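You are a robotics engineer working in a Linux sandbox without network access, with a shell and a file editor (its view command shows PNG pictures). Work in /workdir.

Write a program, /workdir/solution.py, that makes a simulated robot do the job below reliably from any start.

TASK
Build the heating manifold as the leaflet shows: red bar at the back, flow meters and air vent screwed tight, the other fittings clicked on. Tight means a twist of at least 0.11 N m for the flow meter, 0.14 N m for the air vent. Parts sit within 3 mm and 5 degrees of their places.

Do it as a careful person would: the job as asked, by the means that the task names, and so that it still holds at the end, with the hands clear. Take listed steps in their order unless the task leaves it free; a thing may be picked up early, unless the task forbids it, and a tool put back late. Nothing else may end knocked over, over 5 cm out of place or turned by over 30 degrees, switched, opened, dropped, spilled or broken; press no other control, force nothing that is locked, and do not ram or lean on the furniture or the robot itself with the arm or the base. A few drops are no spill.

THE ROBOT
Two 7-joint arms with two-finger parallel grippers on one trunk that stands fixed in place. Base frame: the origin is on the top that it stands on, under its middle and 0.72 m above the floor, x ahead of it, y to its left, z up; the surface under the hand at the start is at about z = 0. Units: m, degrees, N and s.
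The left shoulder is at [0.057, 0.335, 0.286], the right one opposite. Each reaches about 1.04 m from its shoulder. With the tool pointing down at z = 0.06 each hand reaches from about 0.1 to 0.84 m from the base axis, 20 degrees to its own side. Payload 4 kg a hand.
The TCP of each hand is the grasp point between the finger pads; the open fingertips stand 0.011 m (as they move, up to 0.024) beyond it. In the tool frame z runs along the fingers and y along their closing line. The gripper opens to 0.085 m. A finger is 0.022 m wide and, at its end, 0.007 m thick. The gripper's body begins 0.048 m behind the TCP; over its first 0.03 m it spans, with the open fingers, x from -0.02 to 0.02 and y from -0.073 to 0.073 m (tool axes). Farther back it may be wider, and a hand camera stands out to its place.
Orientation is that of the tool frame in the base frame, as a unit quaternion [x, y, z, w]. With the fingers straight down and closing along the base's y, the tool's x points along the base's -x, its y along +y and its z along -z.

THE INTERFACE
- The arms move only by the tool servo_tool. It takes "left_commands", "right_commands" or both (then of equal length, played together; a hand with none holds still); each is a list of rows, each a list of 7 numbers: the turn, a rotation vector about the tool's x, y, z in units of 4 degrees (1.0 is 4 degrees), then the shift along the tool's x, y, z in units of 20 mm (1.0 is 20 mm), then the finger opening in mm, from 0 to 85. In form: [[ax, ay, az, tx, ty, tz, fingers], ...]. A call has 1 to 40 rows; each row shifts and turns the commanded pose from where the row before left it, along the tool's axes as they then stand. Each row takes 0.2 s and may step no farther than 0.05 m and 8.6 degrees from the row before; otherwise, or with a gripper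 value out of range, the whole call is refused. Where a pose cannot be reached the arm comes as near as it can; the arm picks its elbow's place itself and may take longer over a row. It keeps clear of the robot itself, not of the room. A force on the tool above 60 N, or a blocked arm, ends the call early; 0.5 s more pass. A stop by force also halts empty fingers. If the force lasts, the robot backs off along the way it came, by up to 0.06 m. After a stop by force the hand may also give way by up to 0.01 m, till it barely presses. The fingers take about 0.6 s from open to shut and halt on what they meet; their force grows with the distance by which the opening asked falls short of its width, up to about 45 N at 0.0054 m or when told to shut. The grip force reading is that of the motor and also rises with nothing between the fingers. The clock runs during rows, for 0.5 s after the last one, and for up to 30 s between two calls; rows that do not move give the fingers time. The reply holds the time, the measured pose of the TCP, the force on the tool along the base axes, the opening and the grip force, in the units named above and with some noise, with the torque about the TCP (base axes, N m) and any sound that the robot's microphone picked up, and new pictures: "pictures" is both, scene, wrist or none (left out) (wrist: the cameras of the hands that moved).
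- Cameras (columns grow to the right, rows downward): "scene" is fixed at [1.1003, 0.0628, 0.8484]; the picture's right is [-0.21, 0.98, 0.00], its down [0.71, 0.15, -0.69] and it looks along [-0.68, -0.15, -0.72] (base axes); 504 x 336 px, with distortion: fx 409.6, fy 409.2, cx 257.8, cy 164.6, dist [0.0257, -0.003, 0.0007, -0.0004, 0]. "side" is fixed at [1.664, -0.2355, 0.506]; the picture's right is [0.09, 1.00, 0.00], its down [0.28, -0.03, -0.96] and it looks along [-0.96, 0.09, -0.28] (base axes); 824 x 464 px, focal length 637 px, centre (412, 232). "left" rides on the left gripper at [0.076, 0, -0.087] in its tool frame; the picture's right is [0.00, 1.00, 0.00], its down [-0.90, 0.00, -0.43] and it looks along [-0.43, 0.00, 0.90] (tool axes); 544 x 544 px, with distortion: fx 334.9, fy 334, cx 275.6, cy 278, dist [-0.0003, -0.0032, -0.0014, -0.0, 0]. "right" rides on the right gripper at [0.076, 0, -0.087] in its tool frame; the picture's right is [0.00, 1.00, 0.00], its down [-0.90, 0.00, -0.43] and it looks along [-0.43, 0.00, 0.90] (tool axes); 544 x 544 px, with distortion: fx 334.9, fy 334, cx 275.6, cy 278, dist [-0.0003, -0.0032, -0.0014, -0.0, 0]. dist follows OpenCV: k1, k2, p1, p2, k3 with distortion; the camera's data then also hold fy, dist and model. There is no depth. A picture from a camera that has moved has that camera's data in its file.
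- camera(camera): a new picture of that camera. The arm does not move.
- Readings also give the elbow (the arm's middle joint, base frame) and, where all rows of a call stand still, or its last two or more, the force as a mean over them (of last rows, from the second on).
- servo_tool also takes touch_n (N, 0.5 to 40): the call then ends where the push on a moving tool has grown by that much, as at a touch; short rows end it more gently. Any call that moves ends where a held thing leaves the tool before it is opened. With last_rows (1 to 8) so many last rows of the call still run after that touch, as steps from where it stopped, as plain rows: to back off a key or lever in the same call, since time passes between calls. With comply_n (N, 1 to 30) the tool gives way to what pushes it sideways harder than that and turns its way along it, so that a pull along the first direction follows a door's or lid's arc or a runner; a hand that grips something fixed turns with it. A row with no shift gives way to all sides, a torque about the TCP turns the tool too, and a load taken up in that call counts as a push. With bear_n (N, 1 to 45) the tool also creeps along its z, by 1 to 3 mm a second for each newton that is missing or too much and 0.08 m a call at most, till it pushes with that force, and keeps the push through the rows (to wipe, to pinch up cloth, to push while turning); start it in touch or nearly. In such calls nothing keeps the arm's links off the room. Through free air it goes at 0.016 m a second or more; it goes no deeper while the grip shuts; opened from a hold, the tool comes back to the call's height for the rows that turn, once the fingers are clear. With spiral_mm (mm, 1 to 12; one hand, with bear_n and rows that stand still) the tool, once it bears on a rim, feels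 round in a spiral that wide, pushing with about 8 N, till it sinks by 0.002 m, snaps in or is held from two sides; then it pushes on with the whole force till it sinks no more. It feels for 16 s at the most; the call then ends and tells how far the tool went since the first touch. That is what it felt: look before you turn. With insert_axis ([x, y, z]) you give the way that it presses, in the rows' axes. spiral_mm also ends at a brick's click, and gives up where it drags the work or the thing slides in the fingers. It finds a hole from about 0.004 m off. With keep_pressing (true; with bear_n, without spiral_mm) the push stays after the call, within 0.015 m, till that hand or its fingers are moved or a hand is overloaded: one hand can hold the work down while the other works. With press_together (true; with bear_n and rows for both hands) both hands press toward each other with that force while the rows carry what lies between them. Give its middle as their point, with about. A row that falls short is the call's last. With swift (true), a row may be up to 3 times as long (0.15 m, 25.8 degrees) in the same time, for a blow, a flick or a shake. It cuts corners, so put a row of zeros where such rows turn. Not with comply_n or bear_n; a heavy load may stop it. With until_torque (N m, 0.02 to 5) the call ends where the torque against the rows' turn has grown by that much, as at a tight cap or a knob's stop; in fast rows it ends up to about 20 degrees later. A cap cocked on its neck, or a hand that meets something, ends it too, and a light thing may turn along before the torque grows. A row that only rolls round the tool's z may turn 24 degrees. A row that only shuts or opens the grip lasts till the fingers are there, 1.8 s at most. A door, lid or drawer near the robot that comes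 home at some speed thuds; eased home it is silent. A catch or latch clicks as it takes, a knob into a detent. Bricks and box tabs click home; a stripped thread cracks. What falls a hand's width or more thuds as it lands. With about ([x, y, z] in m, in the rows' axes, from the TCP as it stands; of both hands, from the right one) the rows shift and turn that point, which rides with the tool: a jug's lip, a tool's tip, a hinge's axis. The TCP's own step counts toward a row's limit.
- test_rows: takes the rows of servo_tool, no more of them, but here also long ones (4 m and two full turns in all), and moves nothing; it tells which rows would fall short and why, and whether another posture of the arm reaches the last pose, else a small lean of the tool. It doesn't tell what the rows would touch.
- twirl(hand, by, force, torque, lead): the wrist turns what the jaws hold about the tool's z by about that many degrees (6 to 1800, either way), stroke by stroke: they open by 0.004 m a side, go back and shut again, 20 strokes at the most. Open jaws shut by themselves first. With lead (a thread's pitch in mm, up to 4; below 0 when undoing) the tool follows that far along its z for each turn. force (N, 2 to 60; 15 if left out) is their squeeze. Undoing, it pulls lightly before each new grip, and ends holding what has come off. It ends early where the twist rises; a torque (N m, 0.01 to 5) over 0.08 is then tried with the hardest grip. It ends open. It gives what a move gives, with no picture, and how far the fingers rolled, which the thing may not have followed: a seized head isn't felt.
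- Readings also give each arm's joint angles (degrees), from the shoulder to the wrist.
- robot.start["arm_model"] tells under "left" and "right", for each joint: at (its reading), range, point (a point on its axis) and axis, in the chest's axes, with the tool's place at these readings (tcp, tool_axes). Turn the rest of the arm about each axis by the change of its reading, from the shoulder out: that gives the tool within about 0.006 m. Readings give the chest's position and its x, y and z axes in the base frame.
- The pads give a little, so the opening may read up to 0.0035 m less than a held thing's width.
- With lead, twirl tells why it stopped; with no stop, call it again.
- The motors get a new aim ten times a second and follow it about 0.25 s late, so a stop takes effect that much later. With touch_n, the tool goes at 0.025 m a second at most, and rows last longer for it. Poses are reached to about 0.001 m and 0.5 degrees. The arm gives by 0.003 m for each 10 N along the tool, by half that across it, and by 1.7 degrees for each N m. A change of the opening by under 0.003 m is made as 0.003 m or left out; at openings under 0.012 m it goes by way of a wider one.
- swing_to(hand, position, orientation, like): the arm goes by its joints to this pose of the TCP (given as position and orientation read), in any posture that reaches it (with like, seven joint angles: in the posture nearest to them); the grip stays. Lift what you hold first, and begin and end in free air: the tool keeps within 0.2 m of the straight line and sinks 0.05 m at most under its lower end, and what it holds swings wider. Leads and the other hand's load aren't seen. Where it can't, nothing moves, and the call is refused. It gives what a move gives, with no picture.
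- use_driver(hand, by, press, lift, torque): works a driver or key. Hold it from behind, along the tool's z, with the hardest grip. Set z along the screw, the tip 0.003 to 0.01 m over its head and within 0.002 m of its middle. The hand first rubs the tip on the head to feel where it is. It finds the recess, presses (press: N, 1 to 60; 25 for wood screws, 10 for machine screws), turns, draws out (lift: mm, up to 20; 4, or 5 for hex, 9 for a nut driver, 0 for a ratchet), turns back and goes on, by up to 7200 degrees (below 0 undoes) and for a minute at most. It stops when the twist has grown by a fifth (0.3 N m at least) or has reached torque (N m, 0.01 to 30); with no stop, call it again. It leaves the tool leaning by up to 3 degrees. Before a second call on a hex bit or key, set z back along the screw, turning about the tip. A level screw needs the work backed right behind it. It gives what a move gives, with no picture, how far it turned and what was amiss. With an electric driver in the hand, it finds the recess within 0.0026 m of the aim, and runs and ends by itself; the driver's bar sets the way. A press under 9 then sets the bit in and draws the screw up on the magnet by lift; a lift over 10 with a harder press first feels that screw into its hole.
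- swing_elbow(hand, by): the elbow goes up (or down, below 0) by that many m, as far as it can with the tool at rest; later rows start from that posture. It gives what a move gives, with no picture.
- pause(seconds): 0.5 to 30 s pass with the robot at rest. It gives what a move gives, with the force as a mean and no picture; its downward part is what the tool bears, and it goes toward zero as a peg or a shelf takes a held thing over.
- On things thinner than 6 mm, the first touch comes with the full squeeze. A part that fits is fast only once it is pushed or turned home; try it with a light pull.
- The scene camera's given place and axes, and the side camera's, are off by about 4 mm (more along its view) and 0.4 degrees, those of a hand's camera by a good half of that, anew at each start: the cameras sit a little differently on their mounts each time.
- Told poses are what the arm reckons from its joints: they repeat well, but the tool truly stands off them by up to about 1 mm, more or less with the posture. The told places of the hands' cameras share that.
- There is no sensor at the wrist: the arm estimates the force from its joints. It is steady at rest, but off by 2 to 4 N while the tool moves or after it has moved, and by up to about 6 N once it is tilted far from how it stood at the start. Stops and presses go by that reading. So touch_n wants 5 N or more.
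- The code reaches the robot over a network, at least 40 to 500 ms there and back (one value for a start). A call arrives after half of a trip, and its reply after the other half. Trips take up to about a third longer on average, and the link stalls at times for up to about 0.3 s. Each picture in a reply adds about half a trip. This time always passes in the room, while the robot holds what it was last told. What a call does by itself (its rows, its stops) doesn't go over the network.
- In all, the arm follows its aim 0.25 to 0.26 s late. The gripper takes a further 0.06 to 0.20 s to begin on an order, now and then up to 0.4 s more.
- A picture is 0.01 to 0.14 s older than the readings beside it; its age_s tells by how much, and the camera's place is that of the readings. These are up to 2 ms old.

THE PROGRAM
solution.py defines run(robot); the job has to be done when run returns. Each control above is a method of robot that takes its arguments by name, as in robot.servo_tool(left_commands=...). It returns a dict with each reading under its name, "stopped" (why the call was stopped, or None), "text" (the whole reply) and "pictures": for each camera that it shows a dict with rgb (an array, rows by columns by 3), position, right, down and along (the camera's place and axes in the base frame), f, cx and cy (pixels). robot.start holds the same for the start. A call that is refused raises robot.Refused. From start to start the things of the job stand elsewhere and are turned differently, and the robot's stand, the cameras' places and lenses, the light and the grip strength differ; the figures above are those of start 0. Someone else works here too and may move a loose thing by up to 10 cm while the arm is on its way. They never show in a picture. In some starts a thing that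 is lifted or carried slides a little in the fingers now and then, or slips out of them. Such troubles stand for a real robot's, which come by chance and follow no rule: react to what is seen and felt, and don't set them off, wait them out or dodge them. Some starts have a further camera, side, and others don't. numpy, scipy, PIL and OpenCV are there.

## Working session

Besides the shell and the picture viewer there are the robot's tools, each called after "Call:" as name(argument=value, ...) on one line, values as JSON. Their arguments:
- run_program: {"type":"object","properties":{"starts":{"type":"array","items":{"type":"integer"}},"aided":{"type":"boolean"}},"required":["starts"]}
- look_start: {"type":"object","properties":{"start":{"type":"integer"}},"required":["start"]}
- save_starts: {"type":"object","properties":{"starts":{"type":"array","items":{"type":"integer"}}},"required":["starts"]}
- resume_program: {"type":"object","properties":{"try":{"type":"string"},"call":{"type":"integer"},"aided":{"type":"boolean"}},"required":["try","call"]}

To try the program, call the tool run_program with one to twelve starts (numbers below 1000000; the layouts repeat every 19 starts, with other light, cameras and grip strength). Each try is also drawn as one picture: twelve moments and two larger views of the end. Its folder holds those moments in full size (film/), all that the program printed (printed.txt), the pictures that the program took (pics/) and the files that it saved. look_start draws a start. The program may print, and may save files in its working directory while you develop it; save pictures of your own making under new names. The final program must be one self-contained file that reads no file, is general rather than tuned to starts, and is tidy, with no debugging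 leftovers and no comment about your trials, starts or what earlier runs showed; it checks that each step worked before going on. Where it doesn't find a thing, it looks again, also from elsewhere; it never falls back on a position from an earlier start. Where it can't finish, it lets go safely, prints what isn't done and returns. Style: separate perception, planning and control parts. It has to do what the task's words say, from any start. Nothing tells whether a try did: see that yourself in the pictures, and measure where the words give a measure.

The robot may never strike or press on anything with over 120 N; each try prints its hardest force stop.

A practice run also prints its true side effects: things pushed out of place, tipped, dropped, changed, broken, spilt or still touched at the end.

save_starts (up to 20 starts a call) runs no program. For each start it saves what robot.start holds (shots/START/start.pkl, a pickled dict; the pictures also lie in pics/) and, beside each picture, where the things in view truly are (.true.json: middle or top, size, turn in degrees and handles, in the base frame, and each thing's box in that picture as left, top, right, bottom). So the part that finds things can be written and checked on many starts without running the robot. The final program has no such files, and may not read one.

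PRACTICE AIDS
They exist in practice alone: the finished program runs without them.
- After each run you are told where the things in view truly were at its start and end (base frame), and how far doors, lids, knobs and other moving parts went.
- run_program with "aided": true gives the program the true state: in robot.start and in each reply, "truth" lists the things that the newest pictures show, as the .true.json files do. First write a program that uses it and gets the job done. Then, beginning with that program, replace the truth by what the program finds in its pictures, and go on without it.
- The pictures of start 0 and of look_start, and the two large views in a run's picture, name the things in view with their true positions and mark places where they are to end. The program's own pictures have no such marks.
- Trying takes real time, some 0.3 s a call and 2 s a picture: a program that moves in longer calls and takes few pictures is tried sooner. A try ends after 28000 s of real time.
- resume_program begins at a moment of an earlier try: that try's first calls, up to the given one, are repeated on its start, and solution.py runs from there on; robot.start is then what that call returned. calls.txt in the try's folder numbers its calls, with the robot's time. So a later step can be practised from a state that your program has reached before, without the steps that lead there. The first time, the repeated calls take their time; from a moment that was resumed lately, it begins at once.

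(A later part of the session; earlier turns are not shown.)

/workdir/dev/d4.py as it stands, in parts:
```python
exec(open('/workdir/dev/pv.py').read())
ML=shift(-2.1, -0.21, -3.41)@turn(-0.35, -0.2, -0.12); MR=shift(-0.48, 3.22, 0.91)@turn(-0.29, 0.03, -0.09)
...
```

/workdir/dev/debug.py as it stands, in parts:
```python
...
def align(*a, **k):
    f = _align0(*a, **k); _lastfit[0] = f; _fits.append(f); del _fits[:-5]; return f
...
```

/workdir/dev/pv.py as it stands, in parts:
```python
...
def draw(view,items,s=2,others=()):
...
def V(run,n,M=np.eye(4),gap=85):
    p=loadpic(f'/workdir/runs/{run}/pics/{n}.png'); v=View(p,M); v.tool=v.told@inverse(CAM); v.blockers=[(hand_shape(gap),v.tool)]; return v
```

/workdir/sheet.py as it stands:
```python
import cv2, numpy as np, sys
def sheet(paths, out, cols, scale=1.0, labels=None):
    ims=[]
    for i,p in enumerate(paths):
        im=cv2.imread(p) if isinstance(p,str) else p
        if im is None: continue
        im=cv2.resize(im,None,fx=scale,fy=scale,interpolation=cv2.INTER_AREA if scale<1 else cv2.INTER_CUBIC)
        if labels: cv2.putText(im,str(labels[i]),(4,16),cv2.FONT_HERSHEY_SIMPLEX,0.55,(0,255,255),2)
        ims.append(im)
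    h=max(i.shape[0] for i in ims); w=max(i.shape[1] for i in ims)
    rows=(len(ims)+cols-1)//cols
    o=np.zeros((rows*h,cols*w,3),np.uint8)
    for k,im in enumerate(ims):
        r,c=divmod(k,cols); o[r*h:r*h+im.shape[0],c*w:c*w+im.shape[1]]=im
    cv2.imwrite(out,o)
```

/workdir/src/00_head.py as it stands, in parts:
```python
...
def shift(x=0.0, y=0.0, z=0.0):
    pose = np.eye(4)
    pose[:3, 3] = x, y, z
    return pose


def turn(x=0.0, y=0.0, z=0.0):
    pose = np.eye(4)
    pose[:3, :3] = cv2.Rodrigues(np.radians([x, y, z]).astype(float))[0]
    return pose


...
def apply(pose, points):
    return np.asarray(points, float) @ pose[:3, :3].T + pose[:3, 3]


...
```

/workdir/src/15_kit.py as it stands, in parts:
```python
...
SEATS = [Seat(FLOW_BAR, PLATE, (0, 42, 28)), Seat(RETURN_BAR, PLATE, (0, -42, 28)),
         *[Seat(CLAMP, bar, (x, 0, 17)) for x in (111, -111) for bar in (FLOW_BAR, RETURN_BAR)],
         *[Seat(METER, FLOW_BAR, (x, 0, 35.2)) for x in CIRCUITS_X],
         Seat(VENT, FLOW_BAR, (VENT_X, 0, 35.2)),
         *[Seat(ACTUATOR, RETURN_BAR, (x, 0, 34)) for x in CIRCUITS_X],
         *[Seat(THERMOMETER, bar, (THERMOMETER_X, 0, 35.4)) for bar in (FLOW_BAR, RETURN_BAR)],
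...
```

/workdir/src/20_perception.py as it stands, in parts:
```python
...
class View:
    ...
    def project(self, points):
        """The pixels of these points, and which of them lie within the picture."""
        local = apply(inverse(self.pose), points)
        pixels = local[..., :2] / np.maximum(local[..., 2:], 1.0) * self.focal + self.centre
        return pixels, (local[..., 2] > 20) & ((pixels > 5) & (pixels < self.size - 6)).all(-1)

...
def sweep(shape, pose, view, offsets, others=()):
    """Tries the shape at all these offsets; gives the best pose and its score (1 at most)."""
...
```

```bash
cd /workdir; cat > dev/snaps.py <<'E'
import sys,re,glob
for f in sorted(glob.glob(f'/workdir/runs/{int(sys.argv[1]):03d}_*/printed.txt')):
    out={}; last=0; kind=None
    for l in open(f):
        if l.startswith('=='): kind=l[3:].split(' at x')[0]
        m=re.search(r'F\[([^\]]*)\]',l)
        if m:
            fz=float(m.group(1).split()[2])
            if 'snap' in l: out.setdefault(kind,[]).append(f'{last:.0f}-{fz:.0f}')
            last=fz
    print(f.split('/')[-2], *[f'{k.split()[-1]}:'+','.join(v) for k,v in out.items()])
E
python dev/snaps.py 19
cat > dev/held.py <<'E'
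exec(open('/workdir/dev/pv.py').read())
import re
KINDS={s.kind.name:s.kind for s in SEATS}
def nums(s): return [float(x) for x in re.findall(r'-?\d+\.?\d*',s)]
def cases(run):
    """first HELD look of every carry, and the others: (kind, prior pose, view, true z)"""
    L=open(f'/workdir/runs/{run}/printed.txt').read().split('\n')
    pics=sorted(os.path.basename(p)[:-4] for p in glob.glob(f'/workdir/runs/{run}/pics/*.png'))
    pics=[p for p in pics if not p.startswith('000') and ('left' in p or 'right' in p)]
    k=-1; M={}; F=None
    for l in L:
        if 'DET plate' in l and F is None:
            n=nums(l.split('s (')[1]); F=shift(n[0],n[1])@turn(z=n[3])
        if 'r pictures' in l: k+=1; side=l.strip()[0]; gap=float(re.search(r' g([\d.]+)',l).group(1))
        if 'CAL' in l: n=nums(l); M[side]=shift(*n[:3])@turn(*n[3:6])
        if 'HELD' in l:
            name=l.split('HELD ')[1].split('(')[0].replace('SLID','').strip(); kind=KINDS[name]
            n=nums(l[l.index('('):]); v=V(run,pics[k],M[side],round(gap))
            p=F@shift(*n[:3])@turn(x=-n[5],y=n[4])@turn(z=n[3])
            T=v.tool[:3,:3]; d=T@np.array(n[6:9]); r=T@np.array(n[9:12])
            q=turn(*-r)@p; q[:3,3]=p[:3,3]-d
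            err=np.array(n[12:15]) if 'err' in l else np.full(3,np.nan)
            yield kind,q,v,F,p[:3,3]-F[:3,:3]@err,pics[k],l
E
cat > dev/h1.py <<'E'
exec(open('/workdir/dev/held.py').read())
for run in ('019_start4','019_start2','019_start0','019_start16'):
    for i,(kind,q,v,F,true,pic,l) in enumerate(cases(run)):
        t=v.tool
        a=align(kind.shape,q,[v],[0,1,0,0,0,0.3*bool(kind.period)],axes=t,reaches=(5,4,3,3))
        s,sc=sweep(kind.shape,a.pose,v,np.arange(-14,14,.5)[:,None]*(0,0,1))
        b=align(kind.shape,s,[v],[0,1,2,0,0,0.3*bool(kind.period)],axes=t,reaches=(4,3,3))
        print(run[9:],pic[:5],kind.name[:12].ljust(12),f'{a.support:.2f} {b.support:.2f} dz {b.pose[2,3]-q[2,3]:5.1f} true dz {true[2]-q[2,3]:5.1f}', 'SLID' if 'SLID' in l else '',end=' | ' if i%2==0 else '\n')
    print()
E
python dev/h1.py
```

```text
019_start0 clamp:15-21,19-25,22-32,13-19 actuator:25-29,14-18,13-17,26-30 thermometer:21-18,21-19 handle:21-25 handle:35-17
019_start16 clamp:30-32,30-36,31-35,18-21 actuator:26-30,34-41,35-42,35-41 thermometer:16-16,24-23 handle:24-28 handle:18-21
019_start2 clamp:6-12,12-16,13-18,12-16 actuator:12-16,23-27,22-28,23-27 thermometer:26-22,17-15 handle:24-30 handle:23-29
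019_start4 clamp:33-37,36-41,16-19,20-26
4 084_l flow bar     0.77 0.77 dz  -0.1 true dz  -0.5  | 4 088_l flow bar     0.77 0.77 dz   0.3 true dz   0.1 
4 107_l return bar   0.47 0.53 dz   0.9 true dz  -0.5 SLID | 4 111_l return bar   0.54 0.53 dz   0.1 true dz  -0.7 
4 125_l bar clamp    0.69 0.70 dz  -0.7 true dz  -0.6 SLID | 4 129_l bar clamp    0.76 0.76 dz   0.0 true dz   0.1 
4 157_l bar clamp    0.69 0.70 dz  -0.1 true dz  -0.6  | 4 160_l bar clamp    0.62 0.63 dz  -0.2 true dz  -0.6 SLID
4 162_l bar clamp    0.76 0.76 dz   0.1 true dz  -0.4  | 4 195_r bar clamp    0.34 0.62 dz   2.1 true dz  -0.4 SLID
4 199_r bar clamp    0.63 0.64 dz   0.2 true dz   0.0  | 4 225_r bar clamp    0.71 0.71 dz   0.3 true dz   0.1 
4 228_r bar clamp    0.64 0.64 dz  -0.1 true dz  -0.3  | 4 252_l flow meter   0.48 0.32 dz   2.9 true dz   0.1 SLID
4 255_l flow meter   0.52 0.50 dz  -0.1 true dz  -5.9  | 4 260_l flow meter   0.54 0.49 dz  -0.1 true dz  -6.4 
4 264_l flow meter   0.51 0.49 dz   1.3 true dz  -5.2  | 4 269_l flow meter   0.53 0.53 dz   0.0 true dz  -6.1 
4 272_l flow meter   0.48 0.49 dz   1.0 true dz  -5.2  | 4 277_l flow meter   0.53 0.52 dz  -0.6 true dz  -5.4 
4 281_l flow meter   0.50 0.51 dz   0.4 true dz  -5.8  | 4 286_l flow meter   0.54 0.54 dz  -0.2 true dz  -5.5 
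4 289_l flow meter   0.51 0.51 dz   0.1 true dz  -6.0  | 
2 082_r flow bar     0.41 0.67 dz  -1.4 true dz  -0.7  | 2 085_r flow bar     0.69 0.69 dz   0.0 true dz  -0.2 
2 105_r return bar   0.50 0.50 dz   0.4 true dz   0.6  | 2 108_r return bar   0.52 0.52 dz   0.3 true dz   0.5 
2 123_r bar clamp    0.33 0.69 dz  -1.5 true dz  -0.3  | 2 126_r bar clamp    0.70 0.69 dz  -0.1 true dz  -0.5 
2 143_r bar clamp    0.32 0.69 dz  -1.3 true dz  -0.8  | 2 147_r bar clamp    0.71 0.66 dz   0.4 true dz  -0.7 
2 166_r bar clamp    0.20 0.74 dz  -3.3 true dz  -3.8 SLID | 2 169_r bar clamp    0.71 0.71 dz  -0.0 true dz   0.7 
2 188_r bar clamp    0.73 0.72 dz  -0.2 true dz   0.4  | 2 191_r bar clamp    0.68 0.64 dz   0.2 true dz  -0.1 
2 210_r flow meter   0.49 0.49 dz  -0.3 true dz   0.8  | 2 213_r flow meter   0.54 0.51 dz  -0.4 true dz   0.5 
2 230_r flow meter   0.49 0.53 dz  -0.9 true dz  -0.3  | 2 233_r flow meter   0.58 0.58 dz   0.1 true dz  -0.1 
2 251_r flow meter   0.50 0.58 dz   0.6 true dz  -0.2  | 2 254_r flow meter   0.61 0.61 dz  -0.1 true dz  -0.1 
2 283_r flow meter   0.41 0.54 dz   1.4 true dz   0.5  | 2 286_r flow meter   0.60 0.60 dz  -0.1 true dz  -0.0 
2 304_r air vent     0.60 0.59 dz  -0.2 true dz   nan  | 2 307_r air vent     0.57 0.57 dz   0.0 true dz   nan 
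2 325_r valve actuat 0.78 0.82 dz  -0.5 true dz   0.6  | 2 328_r valve actuat 0.79 0.79 dz   0.4 true dz   0.6 
2 346_r valve actuat 0.79 0.79 dz  -0.0 true dz   0.9  | 2 349_r valve actuat 0.80 0.80 dz   0.3 true dz   0.8 
2 369_r valve actuat 0.73 0.72 dz  -0.2 true dz   0.1  | 2 372_r valve actuat 0.74 0.77 dz   0.5 true dz  -0.0 
2 392_r valve actuat 0.65 0.65 dz  -0.2 true dz   0.3  | 2 395_r valve actuat 0.67 0.67 dz  -0.1 true dz   0.7 
2 414_r dial thermom 0.52 0.56 dz   0.6 true dz -137.4  | 2 418_r dial thermom 0.51 0.50 dz   0.1 true dz -79.7 
2 439_r dial thermom 0.61 0.61 dz  -0.0 true dz   0.6  | 2 442_r dial thermom 0.62 0.61 dz   0.1 true dz  -0.3 
2 445_r dial thermom 0.49 0.56 dz   0.6 true dz   1.0 SLID | 2 447_r dial thermom 0.62 0.58 dz  -0.3 true dz  -2.2 
2 469_r red valve ha 0.51 0.52 dz  -0.1 true dz  -0.1  | 2 472_r red valve ha 0.54 0.59 dz  -1.0 true dz  -0.6 
2 492_r blue valve h 0.44 0.43 dz   0.9 true dz   nan  | 2 495_r blue valve h 0.45 0.51 dz  -3.7 true dz   nan 

0 081_r flow bar     0.39 0.54 dz  -1.3 true dz   0.1  | 0 084_r flow bar     0.57 0.66 dz   0.8 true dz  -0.3 
0 104_r return bar   0.32 0.34 dz   0.3 true dz   0.1  | 0 108_r return bar   0.32 0.35 dz   0.4 true dz  -0.4 
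0 123_r bar clamp    0.14 0.69 dz  -4.2 true dz  -2.8 SLID | 0 126_r bar clamp    0.51 0.60 dz   0.5 true dz   5.2 SLID
0 128_r bar clamp    0.70 0.72 dz  -0.2 true dz  -0.2  | 0 142_r bar clamp    0.23 0.50 dz   5.6 true dz   2.5 SLID
0 145_r bar clamp    0.67 0.67 dz   0.1 true dz   0.0  | 0 182_r bar clamp    0.68 0.68 dz   0.1 true dz  -0.1 
0 185_r bar clamp    0.67 0.66 dz  -0.1 true dz  -0.3  | 0 206_r bar clamp    0.21 0.74 dz  -2.4 true dz  -1.6 
0 209_r bar clamp    0.57 0.69 dz  -0.9 true dz  -2.1  | 0 228_r bar clamp    0.20 0.72 dz  -2.2 true dz  -2.7 
0 231_r bar clamp    0.43 0.56 dz   0.9 true dz  -1.5  | 0 248_r flow meter   0.51 0.49 dz  -1.0 true dz  -0.1 
0 251_r flow meter   0.48 0.58 dz   1.0 true dz   0.3  | 0 268_r flow meter   0.49 0.47 dz   1.8 true dz   0.1 
0 271_r flow meter   0.53 0.55 dz  -0.7 true dz   0.4  | 0 288_r flow meter   0.54 0.59 dz   0.5 true dz  -0.4 
0 291_r flow meter   0.56 0.56 dz   0.0 true dz   0.2  | 0 309_r flow meter   0.57 0.54 dz  -0.7 true dz  -0.4 
0 312_r flow meter   0.62 0.58 dz   0.0 true dz   0.5  | 0 330_r air vent     0.51 0.55 dz   0.7 true dz   nan 
0 333_r air vent     0.53 0.54 dz  -0.4 true dz   nan  | 0 350_r valve actuat 0.82 0.83 dz  -0.4 true dz  -0.1 
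0 353_r valve actuat 0.79 0.79 dz   0.1 true dz   0.5  | 0 372_r valve actuat 0.79 0.80 dz   0.0 true dz   0.1 
0 375_r valve actuat 0.81 0.81 dz  -0.1 true dz   0.1  | 0 393_r valve actuat 0.76 0.76 dz  -0.4 true dz   0.3 
0 396_r valve actuat 0.78 0.78 dz   0.0 true dz   0.4  | 0 413_r valve actuat 0.73 0.72 dz  -0.6 true dz   0.1 
0 416_r valve actuat 0.75 0.76 dz   0.3 true dz   0.6  | 0 435_r dial thermom 0.55 0.56 dz   0.3 true dz -137.6 
0 438_r dial thermom 0.56 0.53 dz   0.1 true dz -79.0  | 0 457_r dial thermom 0.63 0.67 dz   0.7 true dz   0.0 
0 460_r dial thermom 0.57 0.54 dz  -0.5 true dz   0.5  | 0 480_r red valve ha 0.54 0.54 dz   0.2 true dz   0.1 
0 483_r red valve ha 0.56 0.59 dz  -0.8 true dz  -0.1  | 0 503_r blue valve h 0.50 0.59 dz  -1.2 true dz   nan 
0 506_r blue valve h 0.59 0.59 dz  -0.0 true dz   nan  | 
16 083_r flow bar     0.71 0.71 dz   0.0 true dz  -0.9  | 16 086_r flow bar     0.71 0.71 dz   0.2 true dz   0.1 
16 109_l return bar   0.36 0.56 dz  -2.6 true dz  -3.0 SLID | 16 113_l return bar   0.57 0.58 dz   0.2 true dz  -0.9 
16 131_r bar clamp    0.36 0.63 dz   1.6 true dz  -0.3 SLID | 16 134_r bar clamp    0.74 0.74 dz  -0.1 true dz  -0.0 
16 165_l bar clamp    0.68 0.70 dz  -0.9 true dz  -0.7  | 16 168_l bar clamp    0.76 0.61 dz   0.6 true dz  -0.1 SLID
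16 170_l bar clamp    0.76 0.76 dz  -0.5 true dz  -0.1  | 16 226_r bar clamp    0.65 0.69 dz   0.9 true dz  -0.2 SLID
16 229_r bar clamp    0.69 0.74 dz  -0.0 true dz  -0.5  | 16 257_r bar clamp    0.72 0.72 dz  -0.3 true dz  -0.3 
16 260_r bar clamp    0.66 0.66 dz   0.1 true dz   0.1  | 16 284_l flow meter   0.51 0.51 dz  -0.0 true dz  -0.3 
16 287_l flow meter   0.56 0.53 dz   0.7 true dz  -0.3  | 16 305_l flow meter   0.61 0.69 dz  -0.5 true dz  -0.1 
16 308_l flow meter   0.49 0.54 dz   1.2 true dz  -0.6  | 16 325_l flow meter   0.60 0.59 dz   0.1 true dz   0.0 
16 328_l flow meter   0.67 0.67 dz   0.1 true dz   0.1  | 16 346_l flow meter   0.35 0.51 dz  -1.8 true dz  -0.5 
16 349_l flow meter   0.65 0.66 dz   0.4 true dz   0.1  | 16 365_l air vent     0.50 0.51 dz  -0.3 true dz   nan 
16 369_l air vent     0.53 0.53 dz  -0.1 true dz   nan  | 16 385_l valve actuat 0.80 0.79 dz   0.5 true dz   0.8 
16 389_l valve actuat 0.77 0.77 dz   0.0 true dz   0.7  | 16 408_l valve actuat 0.77 0.77 dz   0.3 true dz   0.9 
16 411_l valve actuat 0.80 0.81 dz   0.1 true dz   1.1  | 16 432_l valve actuat 0.68 0.69 dz   0.1 true dz   0.8 
16 435_l valve actuat 0.76 0.79 dz   0.5 true dz   0.7  | 16 457_l valve actuat 0.67 0.68 dz  -0.2 true dz  -0.1 
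16 460_l valve actuat 0.67 0.69 dz  -0.3 true dz   0.4  | 16 480_l dial thermom 0.48 0.54 dz   0.5 true dz -134.2 
16 483_l dial thermom 0.51 0.52 dz   0.2 true dz -79.4  | 16 504_l dial thermom 0.51 0.58 dz   0.3 true dz   0.3 
16 507_l dial thermom 0.47 0.54 dz   0.7 true dz  -0.0 SLID | 16 509_l dial thermom 0.58 0.59 dz   0.3 true dz  -2.9 
16 556_l red valve ha 0.53 0.56 dz   0.8 true dz   0.1  | 16 559_l red valve ha 0.59 0.59 dz  -0.3 true dz   0.3 
16 583_r blue valve h 0.51 0.53 dz   0.6 true dz   nan  | 16 586_r blue valve h 0.52 0.54 dz  -0.2 true dz   nan 
```

```bash
cd /workdir; for s in 4 2 16; do grep -E "LOC (bar clamp|flow meter)|HELD (bar clamp|flow meter)|^==" runs/019_start$s/printed.txt | sed -n '3,32p' | cut -c1-150; echo; done
```

```text
== bar clamp at x = 111 mm on the flow bar t234.4 real 284
  LOC bar clamp (-327.1,-119.7,17.8|-0.0|-0.0,0.0) d[ 1.8  0.9 -0.2] s0.87 err[-0.   0.9  0. ] tilt 0
  LOC bar clamp (-327.0,-119.8,17.8|-0.1|-0.0,0.0) d[ 0.1 -0.  -0.2] s0.71 err[0.  0.8 0. ] tilt 0
  HELD bar clamp SLID (140.6,39.8,105.1|-0.1|5.7,0.0) d[ 2.8 -0.5  0.4] rot[0.  5.7 0. ] err[-1.5  0.1  0.2] tilt 0 s 0.68 0.80 0.80
  HELD bar clamp  (104.6,38.7,83.7|-0.0|0.1,-0.2) d[ 0.   0.2 -0. ] rot[ 0. -0.  0.] err[-0.9  1.1 -0.1] tilt 5 s 0.76 0.76 0.76
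  LOC bar clamp (104.5,38.0,62.7|-0.2|-0.0,-0.0) d[ 0.   0.1 -0.3] s0.74 err[-0.   0.4 -0.1] tilt 0
== bar clamp at x = 111 mm on the return bar t291.1 real 449
  LOC bar clamp (-279.2,-119.6,17.8|-0.1|-0.0,-0.0) d[ 1.6  1.  -0.2] s0.89 err[-0.1  0.9 -0. ] tilt 0
  LOC bar clamp (-279.2,-119.6,17.8|-0.1|-0.0,0.0) d[ 0.  -0.1 -0.2] s0.73 err[-0.1  0.8 -0. ] tilt 0
  HELD bar clamp  (145.3,-46.0,99.4|-0.1|-0.0,0.0) d[ 0.1 -0.2 -0. ] rot[ 0. -0.  0.] err[-0.5  0.3  0.6] tilt 0 s 0.69 0.70 0.70
  HELD bar clamp SLID (102.4,-45.9,83.2|0.5|5.9,0.1) d[2.4 0.2 0.3] rot[ 0.   5.7 -0. ] err[-1.   0.5  0.3] tilt 0 s 0.63 0.74 0.73
  HELD bar clamp  (104.1,-46.1,84.2|0.0|0.0,0.2) d[-0.1 -0.2  0. ] rot[-0. -0. -0.] err[-1.6  0.3  0.4] tilt 6 s 0.76 0.76 0.76
  LOC bar clamp (104.3,-46.6,62.6|-0.0|-0.0,-0.0) d[-0.2 -0.6 -0.4] s0.72 err[-0.5  0.8 -0.2] tilt 0
== bar clamp at x = -111 mm on the flow bar t353.2 real 620
  LOC bar clamp (-424.8,-120.5,17.9|179.8|0.0,0.0) d[ 0.1 -0.2 -0.1] s0.87 err[-1.8  0.4  0.1] tilt 0
  LOC bar clamp (-424.8,-120.2,18.1|179.8|0.0,0.0) d[0.1 0.3 0.1] s0.71 err[-1.7  0.7  0.3] tilt 0
  HELD bar clamp SLID (-154.0,36.7,105.6|-0.6|-9.2,-0.0) d[ 2.3  0.4 -0.2] rot[-0.   9.1  0. ] err[ 0.3 -0.2  0.6] tilt 0 s 0.70 0.82 0.81
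  HELD bar clamp  (-118.7,34.9,83.8|-0.2|0.3,0.2) d[-0.2  0.1  0. ] rot[-0.   0.  -0.1] err[-0.2 -1.   0. ] tilt 9 s 0.64 0.66 0.67
  LOC bar clamp (-119.4,35.6,63.0|1.2|-0.0,-0.0) d[-0.5 -0.2 -0. ] s0.70 err[-1.9 -0.4  0.2] tilt 0
== bar clamp at x = -111 mm on the return bar t430.0 real 770
  LOC bar clamp (-376.8,-120.9,17.9|-0.1|-0.0,0.0) d[ 0.  -0.5 -0.1] s0.76 err[-1.8 -0.2  0.1] tilt 0
  LOC bar clamp (-377.0,-120.9,18.0|-0.1|-0.0,0.0) d[-0.2  0.  -0. ] s0.75 err[-2.  -0.1  0.2] tilt 0
  HELD bar clamp  (-157.9,-47.5,111.7|0.3|-0.2,-0.2) d[-0.2  0.6 -0. ] rot[-0.  -0.   0.1] err[-1.7 -0.5 -0.1] tilt 0 s 0.71 0.71 0.80
  HELD bar clamp  (-119.2,-48.3,84.1|-0.3|-0.4,0.2) d[ 0.1 -0.   0. ] rot[-0. -0.  0.] err[-2.1 -0.3  0.3] tilt 1 s 0.64 0.65 0.72
  LOC bar clamp (-119.0,-48.3,62.9|-0.8|-0.0,-0.0) d[ 0.3 -0.5 -0.1] s0.73 err[-1.7 -0.3  0.1] tilt 0
== flow meter at x = -75 mm on the flow bar t474.3 real 886
  LOC flow meter (210.7,-31.5,20.0|0.0|-0.0,-0.0) d[-0.7  0.7 -0. ] s0.74 err[0.1 0.6 0.1] tilt 0
  LOC flow meter (210.3,-31.7,20.0|0.0|-0.0,-0.0) d[-0.5 -0.2 -0. ] s0.57 err[-0.4  0.4  0.1] tilt 0
  HELD flow meter SLID (-118.1,35.0,109.7|0.1|0.1,0.3) d[ 3.4 -0.6 -5.9] rot[-0. -0.  0.] err[3.5 1.1 5.8] tilt 0 s 0.55 0.56 0.71
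  HELD flow meter  (-82.3,37.3,98.8|-0.6|-0.2,-0.4) d[ 0.1  0.1 -0. ] rot[-0. -0. -0.] err[3.1 1.  5.9] tilt 1 s 0.54 0.58 0.52

== bar clamp at x = 111 mm on the flow bar t227.1 real 273
  LOC bar clamp (-323.1,-107.9,17.8|-179.2|-0.0,0.0) d[-0.4  0.3 -0.2] s0.90 err[-0.1  1.6  0. ] tilt 0
  LOC bar clamp (-323.2,-107.8,17.9|-179.3|-0.0,0.0) d[-0.1  0.1 -0.1] s0.72 err[-0.2  1.7  0.1] tilt 0
  HELD bar clamp  (69.9,48.9,105.1|0.6|-0.0,-0.5) d[ 1.1 -0.9  0. ] rot[ 0.  -0.  -0.3] err[-0.1  1.3  0.3] tilt 0 s 0.68 0.66 0.66
  HELD bar clamp  (108.6,49.9,84.3|1.0|-0.4,-0.0) d[0.  0.1 0. ] rot[ 0.  -0.  -0.2] err[-0.3  1.5  0.5] tilt 0 s 0.67 0.67 0.67
  LOC bar clamp (108.3,51.1,62.6|0.8|-0.0,0.0) d[ 0.1  0.3 -0.4] s0.70 err[-0.5  1.3 -0.2] tilt 0
== bar clamp at x = 111 mm on the return bar t269.1 real 363
  LOC bar clamp (-275.1,-107.8,17.8|-179.3|-0.0,0.0) d[-0.8  0.6 -0.2] s0.90 err[-0.2  1.5  0. ] tilt 0
  LOC bar clamp (-275.1,-107.8,17.8|-179.2|-0.0,0.0) d[-0.   0.  -0.2] s0.72 err[-0.2  1.5  0. ] tilt 0
  HELD bar clamp  (69.0,-30.1,103.6|0.7|0.2,-0.1) d[ 1.  -1.7  0. ] rot[-0.  -0.  -0.1] err[0.  1.6 0.8] tilt 0 s 0.64 0.64 0.59
  HELD bar clamp  (108.4,-32.7,83.5|0.7|0.3,-0.1) d[-0.3 -0.2  0. ] rot[0. 0. 0.] err[-0.2  1.6  0.7] tilt 0 s 0.66 0.65 0.66
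  LOC bar clamp (108.9,-32.9,62.6|0.8|-0.0,0.0) d[ 0.   0.2 -0.4] s0.73 err[ 0.3  1.4 -0.2] tilt 0
== bar clamp at x = -111 mm on the flow bar t313.5 real 462
  LOC bar clamp (-419.0,-107.9,17.8|0.6|-0.0,0.0) d[-0.6  1.5 -0.2] s0.81 err[ 0.2  2.1 -0. ] tilt 0
  LOC bar clamp (-419.0,-108.2,17.6|0.8|-0.0,0.0) d[ 0.  -0.2 -0.4] s0.73 err[ 0.2  1.9 -0.2] tilt 0
  HELD bar clamp SLID (-152.3,48.9,108.9|0.8|-4.7,-0.2) d[ 2.6 -1.2  3.2] rot[ 0.1  4.6 -0.1] err[0.8 1.9 0.1] tilt 0 s 0.21 0.17 0.82
  HELD bar clamp  (-113.6,49.4,84.1|0.7|0.2,0.3) d[-0. -0.  0.] rot[-0.   0.  -0.1] err[ 0.4  1.5 -0.7] tilt 5 s 0.70 0.65 0.65
  LOC bar clamp (-113.9,50.2,62.7|0.8|-0.0,0.0) d[-0.4  0.1 -0.3] s0.87 err[-0.7  1.6 -0.1] tilt 0
== bar clamp at x = -111 mm on the return bar t356.1 real 557
  LOC bar clamp (-371.2,-108.3,17.7|-179.3|-0.0,0.0) d[-0.7  0.5 -0.3] s0.90 err[-0.1  1.5 -0.1] tilt 0
  LOC bar clamp (-371.2,-107.8,17.9|-179.3|-0.0,0.0) d[-0.   0.5 -0.1] s0.72 err[-0.2  2.   0.1] tilt 0
  HELD bar clamp  (-152.4,-35.1,103.4|0.5|0.1,-0.3) d[ 0.2 -1.4  0. ] rot[-0.  -0.  -0.1] err[-0.1  1.3 -0.4] tilt 0 s 0.71 0.70 0.81
  HELD bar clamp  (-113.2,-34.4,83.9|0.6|0.2,-0.2) d[-0.1  0.4 -0. ] rot[-0.  -0.  -0.1] err[-0.5  1.8  0.1] tilt 0 s 0.63 0.63 0.73
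  LOC bar clamp (-113.3,-34.1,62.6|0.2|-0.0,0.0) d[-0.3  0.2 -0.4] s0.75 err[ 0.1  1.4 -0.2] tilt 0
== flow meter at x = -75 mm on the flow bar t402.0 real 650
  LOC flow meter (214.5,-18.4,19.9|-0.0|0.0,0.0) d[-0.3  1.2 -0.1] s0.67 err[-0.1  1.2  0. ] tilt 0
  LOC flow meter (214.3,-18.3,19.9|-0.0|0.0,0.0) d[-0.2  0.  -0.1] s0.49 err[-0.3  1.2  0. ] tilt 0
  HELD flow meter  (-116.9,50.6,106.1|0.6|0.1,0.1) d[ 0.3 -0.6 -0. ] rot[ 0.  0. -0.] err[-0.2  1.3 -0.8] tilt 0 s 0.59 0.63 0.63
  HELD flow meter  (-76.6,50.6,99.4|1.0|-0.1,-0.3) d[ 0.3  0.  -0. ] rot[0. 0. 0.] err[ 0.5  0.9 -0.5] tilt 0 s 0.67 0.68 0.67
  LOC flow meter (-77.7,50.3,81.3|0.7|-0.0,0.0) d[-0.2  0.2  0.1] s0.80 err[0.1 1.5 0.4] tilt 0

== bar clamp at x = 111 mm on the flow bar t255.2 real 305
  LOC bar clamp (-312.4,-115.0,17.9|179.5|-0.0,0.0) d[ 0.3  0.7 -0.1] s0.88 err[-0.8  1.2  0.1] tilt 0
  LOC bar clamp (-312.1,-114.9,17.8|179.6|0.0,0.0) d[ 0.2  0.1 -0.2] s0.71 err[-0.5  1.3  0. ] tilt 0
  HELD bar clamp SLID (83.1,37.8,107.1|-0.9|-8.0,0.0) d[ 2.  -1.4  0.2] rot[-0.1  8.1 -0. ] err[0.7 0.8 0.1] tilt 1 s 0.64 0.75 0.63
  HELD bar clamp  (120.7,38.3,83.8|-0.5|0.2,0.1) d[ 0.   0.2 -0. ] rot[-0.  -0.  -0.1] err[ 1.2  0.6 -0. ] tilt 8 s 0.73 0.73 0.73
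  LOC bar clamp (121.4,38.1,62.9|-1.6|0.0,-0.0) d[ 0.4  0.2 -0.1] s0.67 err[-1.1  0.3  0.1] tilt 0
== bar clamp at x = 111 mm on the return bar t333.4 real 497
  LOC bar clamp (-263.2,-116.8,17.8|-0.4|-0.0,0.0) d[ 0.7 -0.2 -0.2] s0.87 err[ 0.3 -0.3  0. ] tilt 0
  LOC bar clamp (-262.8,-116.9,17.9|-0.5|-0.0,0.0) d[ 0.4 -0.1 -0.1] s0.71 err[ 0.8 -0.4  0.1] tilt 0
  HELD bar clamp  (159.8,-48.7,101.5|-0.4|-0.2,-0.3) d[ 0.8  0.2 -0. ] rot[-0.  0. -0.] err[-0.1 -0.2  0.7] tilt 0 s 0.71 0.71 0.71
  HELD bar clamp SLID (119.5,-48.1,83.8|0.1|6.0,0.0) d[1.9 0.1 0.2] rot[ 0.   5.8 -0. ] err[-1.1  0.2 -0.1] tilt 0 s 0.62 0.72 0.73
  HELD bar clamp  (121.0,-47.5,83.9|-0.4|-0.1,0.1) d[ 0.5  0.  -0.1] rot[-0. -0. -0.] err[-1.  -0.2  0.1] tilt 6 s 0.75 0.75 0.74
  LOC bar clamp (121.8,-47.2,62.6|-0.0|0.0,-0.0) d[ 0.3  0.5 -0.4] s0.78 err[ 0.8  0.1 -0.2] tilt 0
== bar clamp at x = -111 mm on the flow bar t417.2 real 687
  LOC bar clamp (-408.0,-114.8,17.9|179.5|0.0,0.0) d[ 0.6 -0.1 -0.1] s0.87 err[-0.5  0.7  0.1] tilt 0
  LOC bar clamp (-424.9,-58.4,18.0|179.8|-0.0,0.0) d[-0.2 -0.3 -0. ] s0.88 err[-0.8  1.   0.2] tilt 0
  LOC bar clamp (-424.6,-58.0,17.8|179.7|0.0,0.0) d[ 0.3  0.4 -0.2] s0.71 err[-0.4  1.4  0. ] tilt 0
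  HELD bar clamp SLID (-139.1,42.5,105.8|-0.7|-7.5,0.2) d[ 2.2 -1.4  0.3] rot[-0.   7.6  0.1] err[ 0.6  0.9 -0.1] tilt 0 s 0.68 0.79 0.63
  HELD bar clamp  (-100.4,39.1,84.3|-0.6|-0.0,-0.0) d[-0.1  0.   0. ] rot[-0. -0. -0.] err[1.1 0.8 0.5] tilt 8 s 0.73 0.75 0.74
  LOC bar clamp (-100.1,39.6,62.9|-0.7|0.0,-0.0) d[ 0.2  0.4 -0.1] s0.72 err[-0.7  1.2  0.1] tilt 0
== bar clamp at x = -111 mm on the return bar t581.6 real 966
  LOC bar clamp (-360.2,-115.1,18.0|-0.6|-0.0,-0.0) d[-0.2  0.  -0. ] s0.88 err[-0.7  0.7  0.2] tilt 0
  LOC bar clamp (-360.2,-115.3,17.7|-0.7|-0.0,-0.0) d[ 0.1 -0.2 -0.3] s0.72 err[-0.6  0.5 -0.1] tilt 0
  HELD bar clamp  (-140.2,-45.9,111.1|-0.4|0.0,0.0) d[ 0.2 -1.4 -0. ] rot[-0.  -0.   0.1] err[-0.1  0.5  0.3] tilt 0 s 0.72 0.78 0.65
  HELD bar clamp  (-101.2,-46.4,83.7|-0.9|-0.1,0.1) d[-0.2 -0.  -0. ] rot[-0. -0.  0.] err[-0.1  0.3 -0.1] tilt 0 s 0.64 0.72 0.72
  LOC bar clamp (-100.8,-44.8,62.8|-1.5|0.0,-0.0) d[-0.   0.7 -0.2] s0.74 err[-0.8  0.9 -0. ] tilt 0
== flow meter at x = -75 mm on the flow bar t626.3 real 1029
  LOC flow meter (227.4,-33.3,20.0|0.0|0.0,-0.0) d[ 0. -0.  0.] s0.74 err[ 0.3 -0.3  0.1] tilt 0
  LOC flow meter (227.6,-33.8,20.1|0.0|0.0,-0.0) d[ 0.2 -0.4  0.1] s0.60 err[ 0.6 -0.7  0.2] tilt 0
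  HELD flow meter  (-25.0,36.6,105.2|-0.4|0.2,0.3) d[ 0.3 -0.   0. ] rot[-0.  0. -0.] err[ 0.6 -0.   0.3] tilt 0 s 0.55 0.64 0.61
```

```bash
cd /workdir; cat > dev/h2.py <<'E'
exec(open('/workdir/dev/held.py').read())
ims=[]
want={'019_start4':('252','195'),'019_start2':('230','445','492','304'),'019_start16':('346','507','109')}
for run in want:
    for i,(kind,q,v,F,true,pic,l) in enumerate(cases(run)):
        if pic[:3] not in want[run]: continue
        a=align(kind.shape,q,[v],[1,1,0,0,0,0.3*bool(kind.period)],axes=v.tool,reaches=(5,4,3,3))
        im=draw(v,[(kind.shape,a.pose)],3); c=(v.project(apply(a.pose,kind.hold))[0]*3).astype(int)
        ims.append(im[c[1]-330:c[1]+210,c[0]-270:c[0]+270])
sheet(ims,'v/a.png',3)
E
python dev/h2.py
```

```text
(no output)
```

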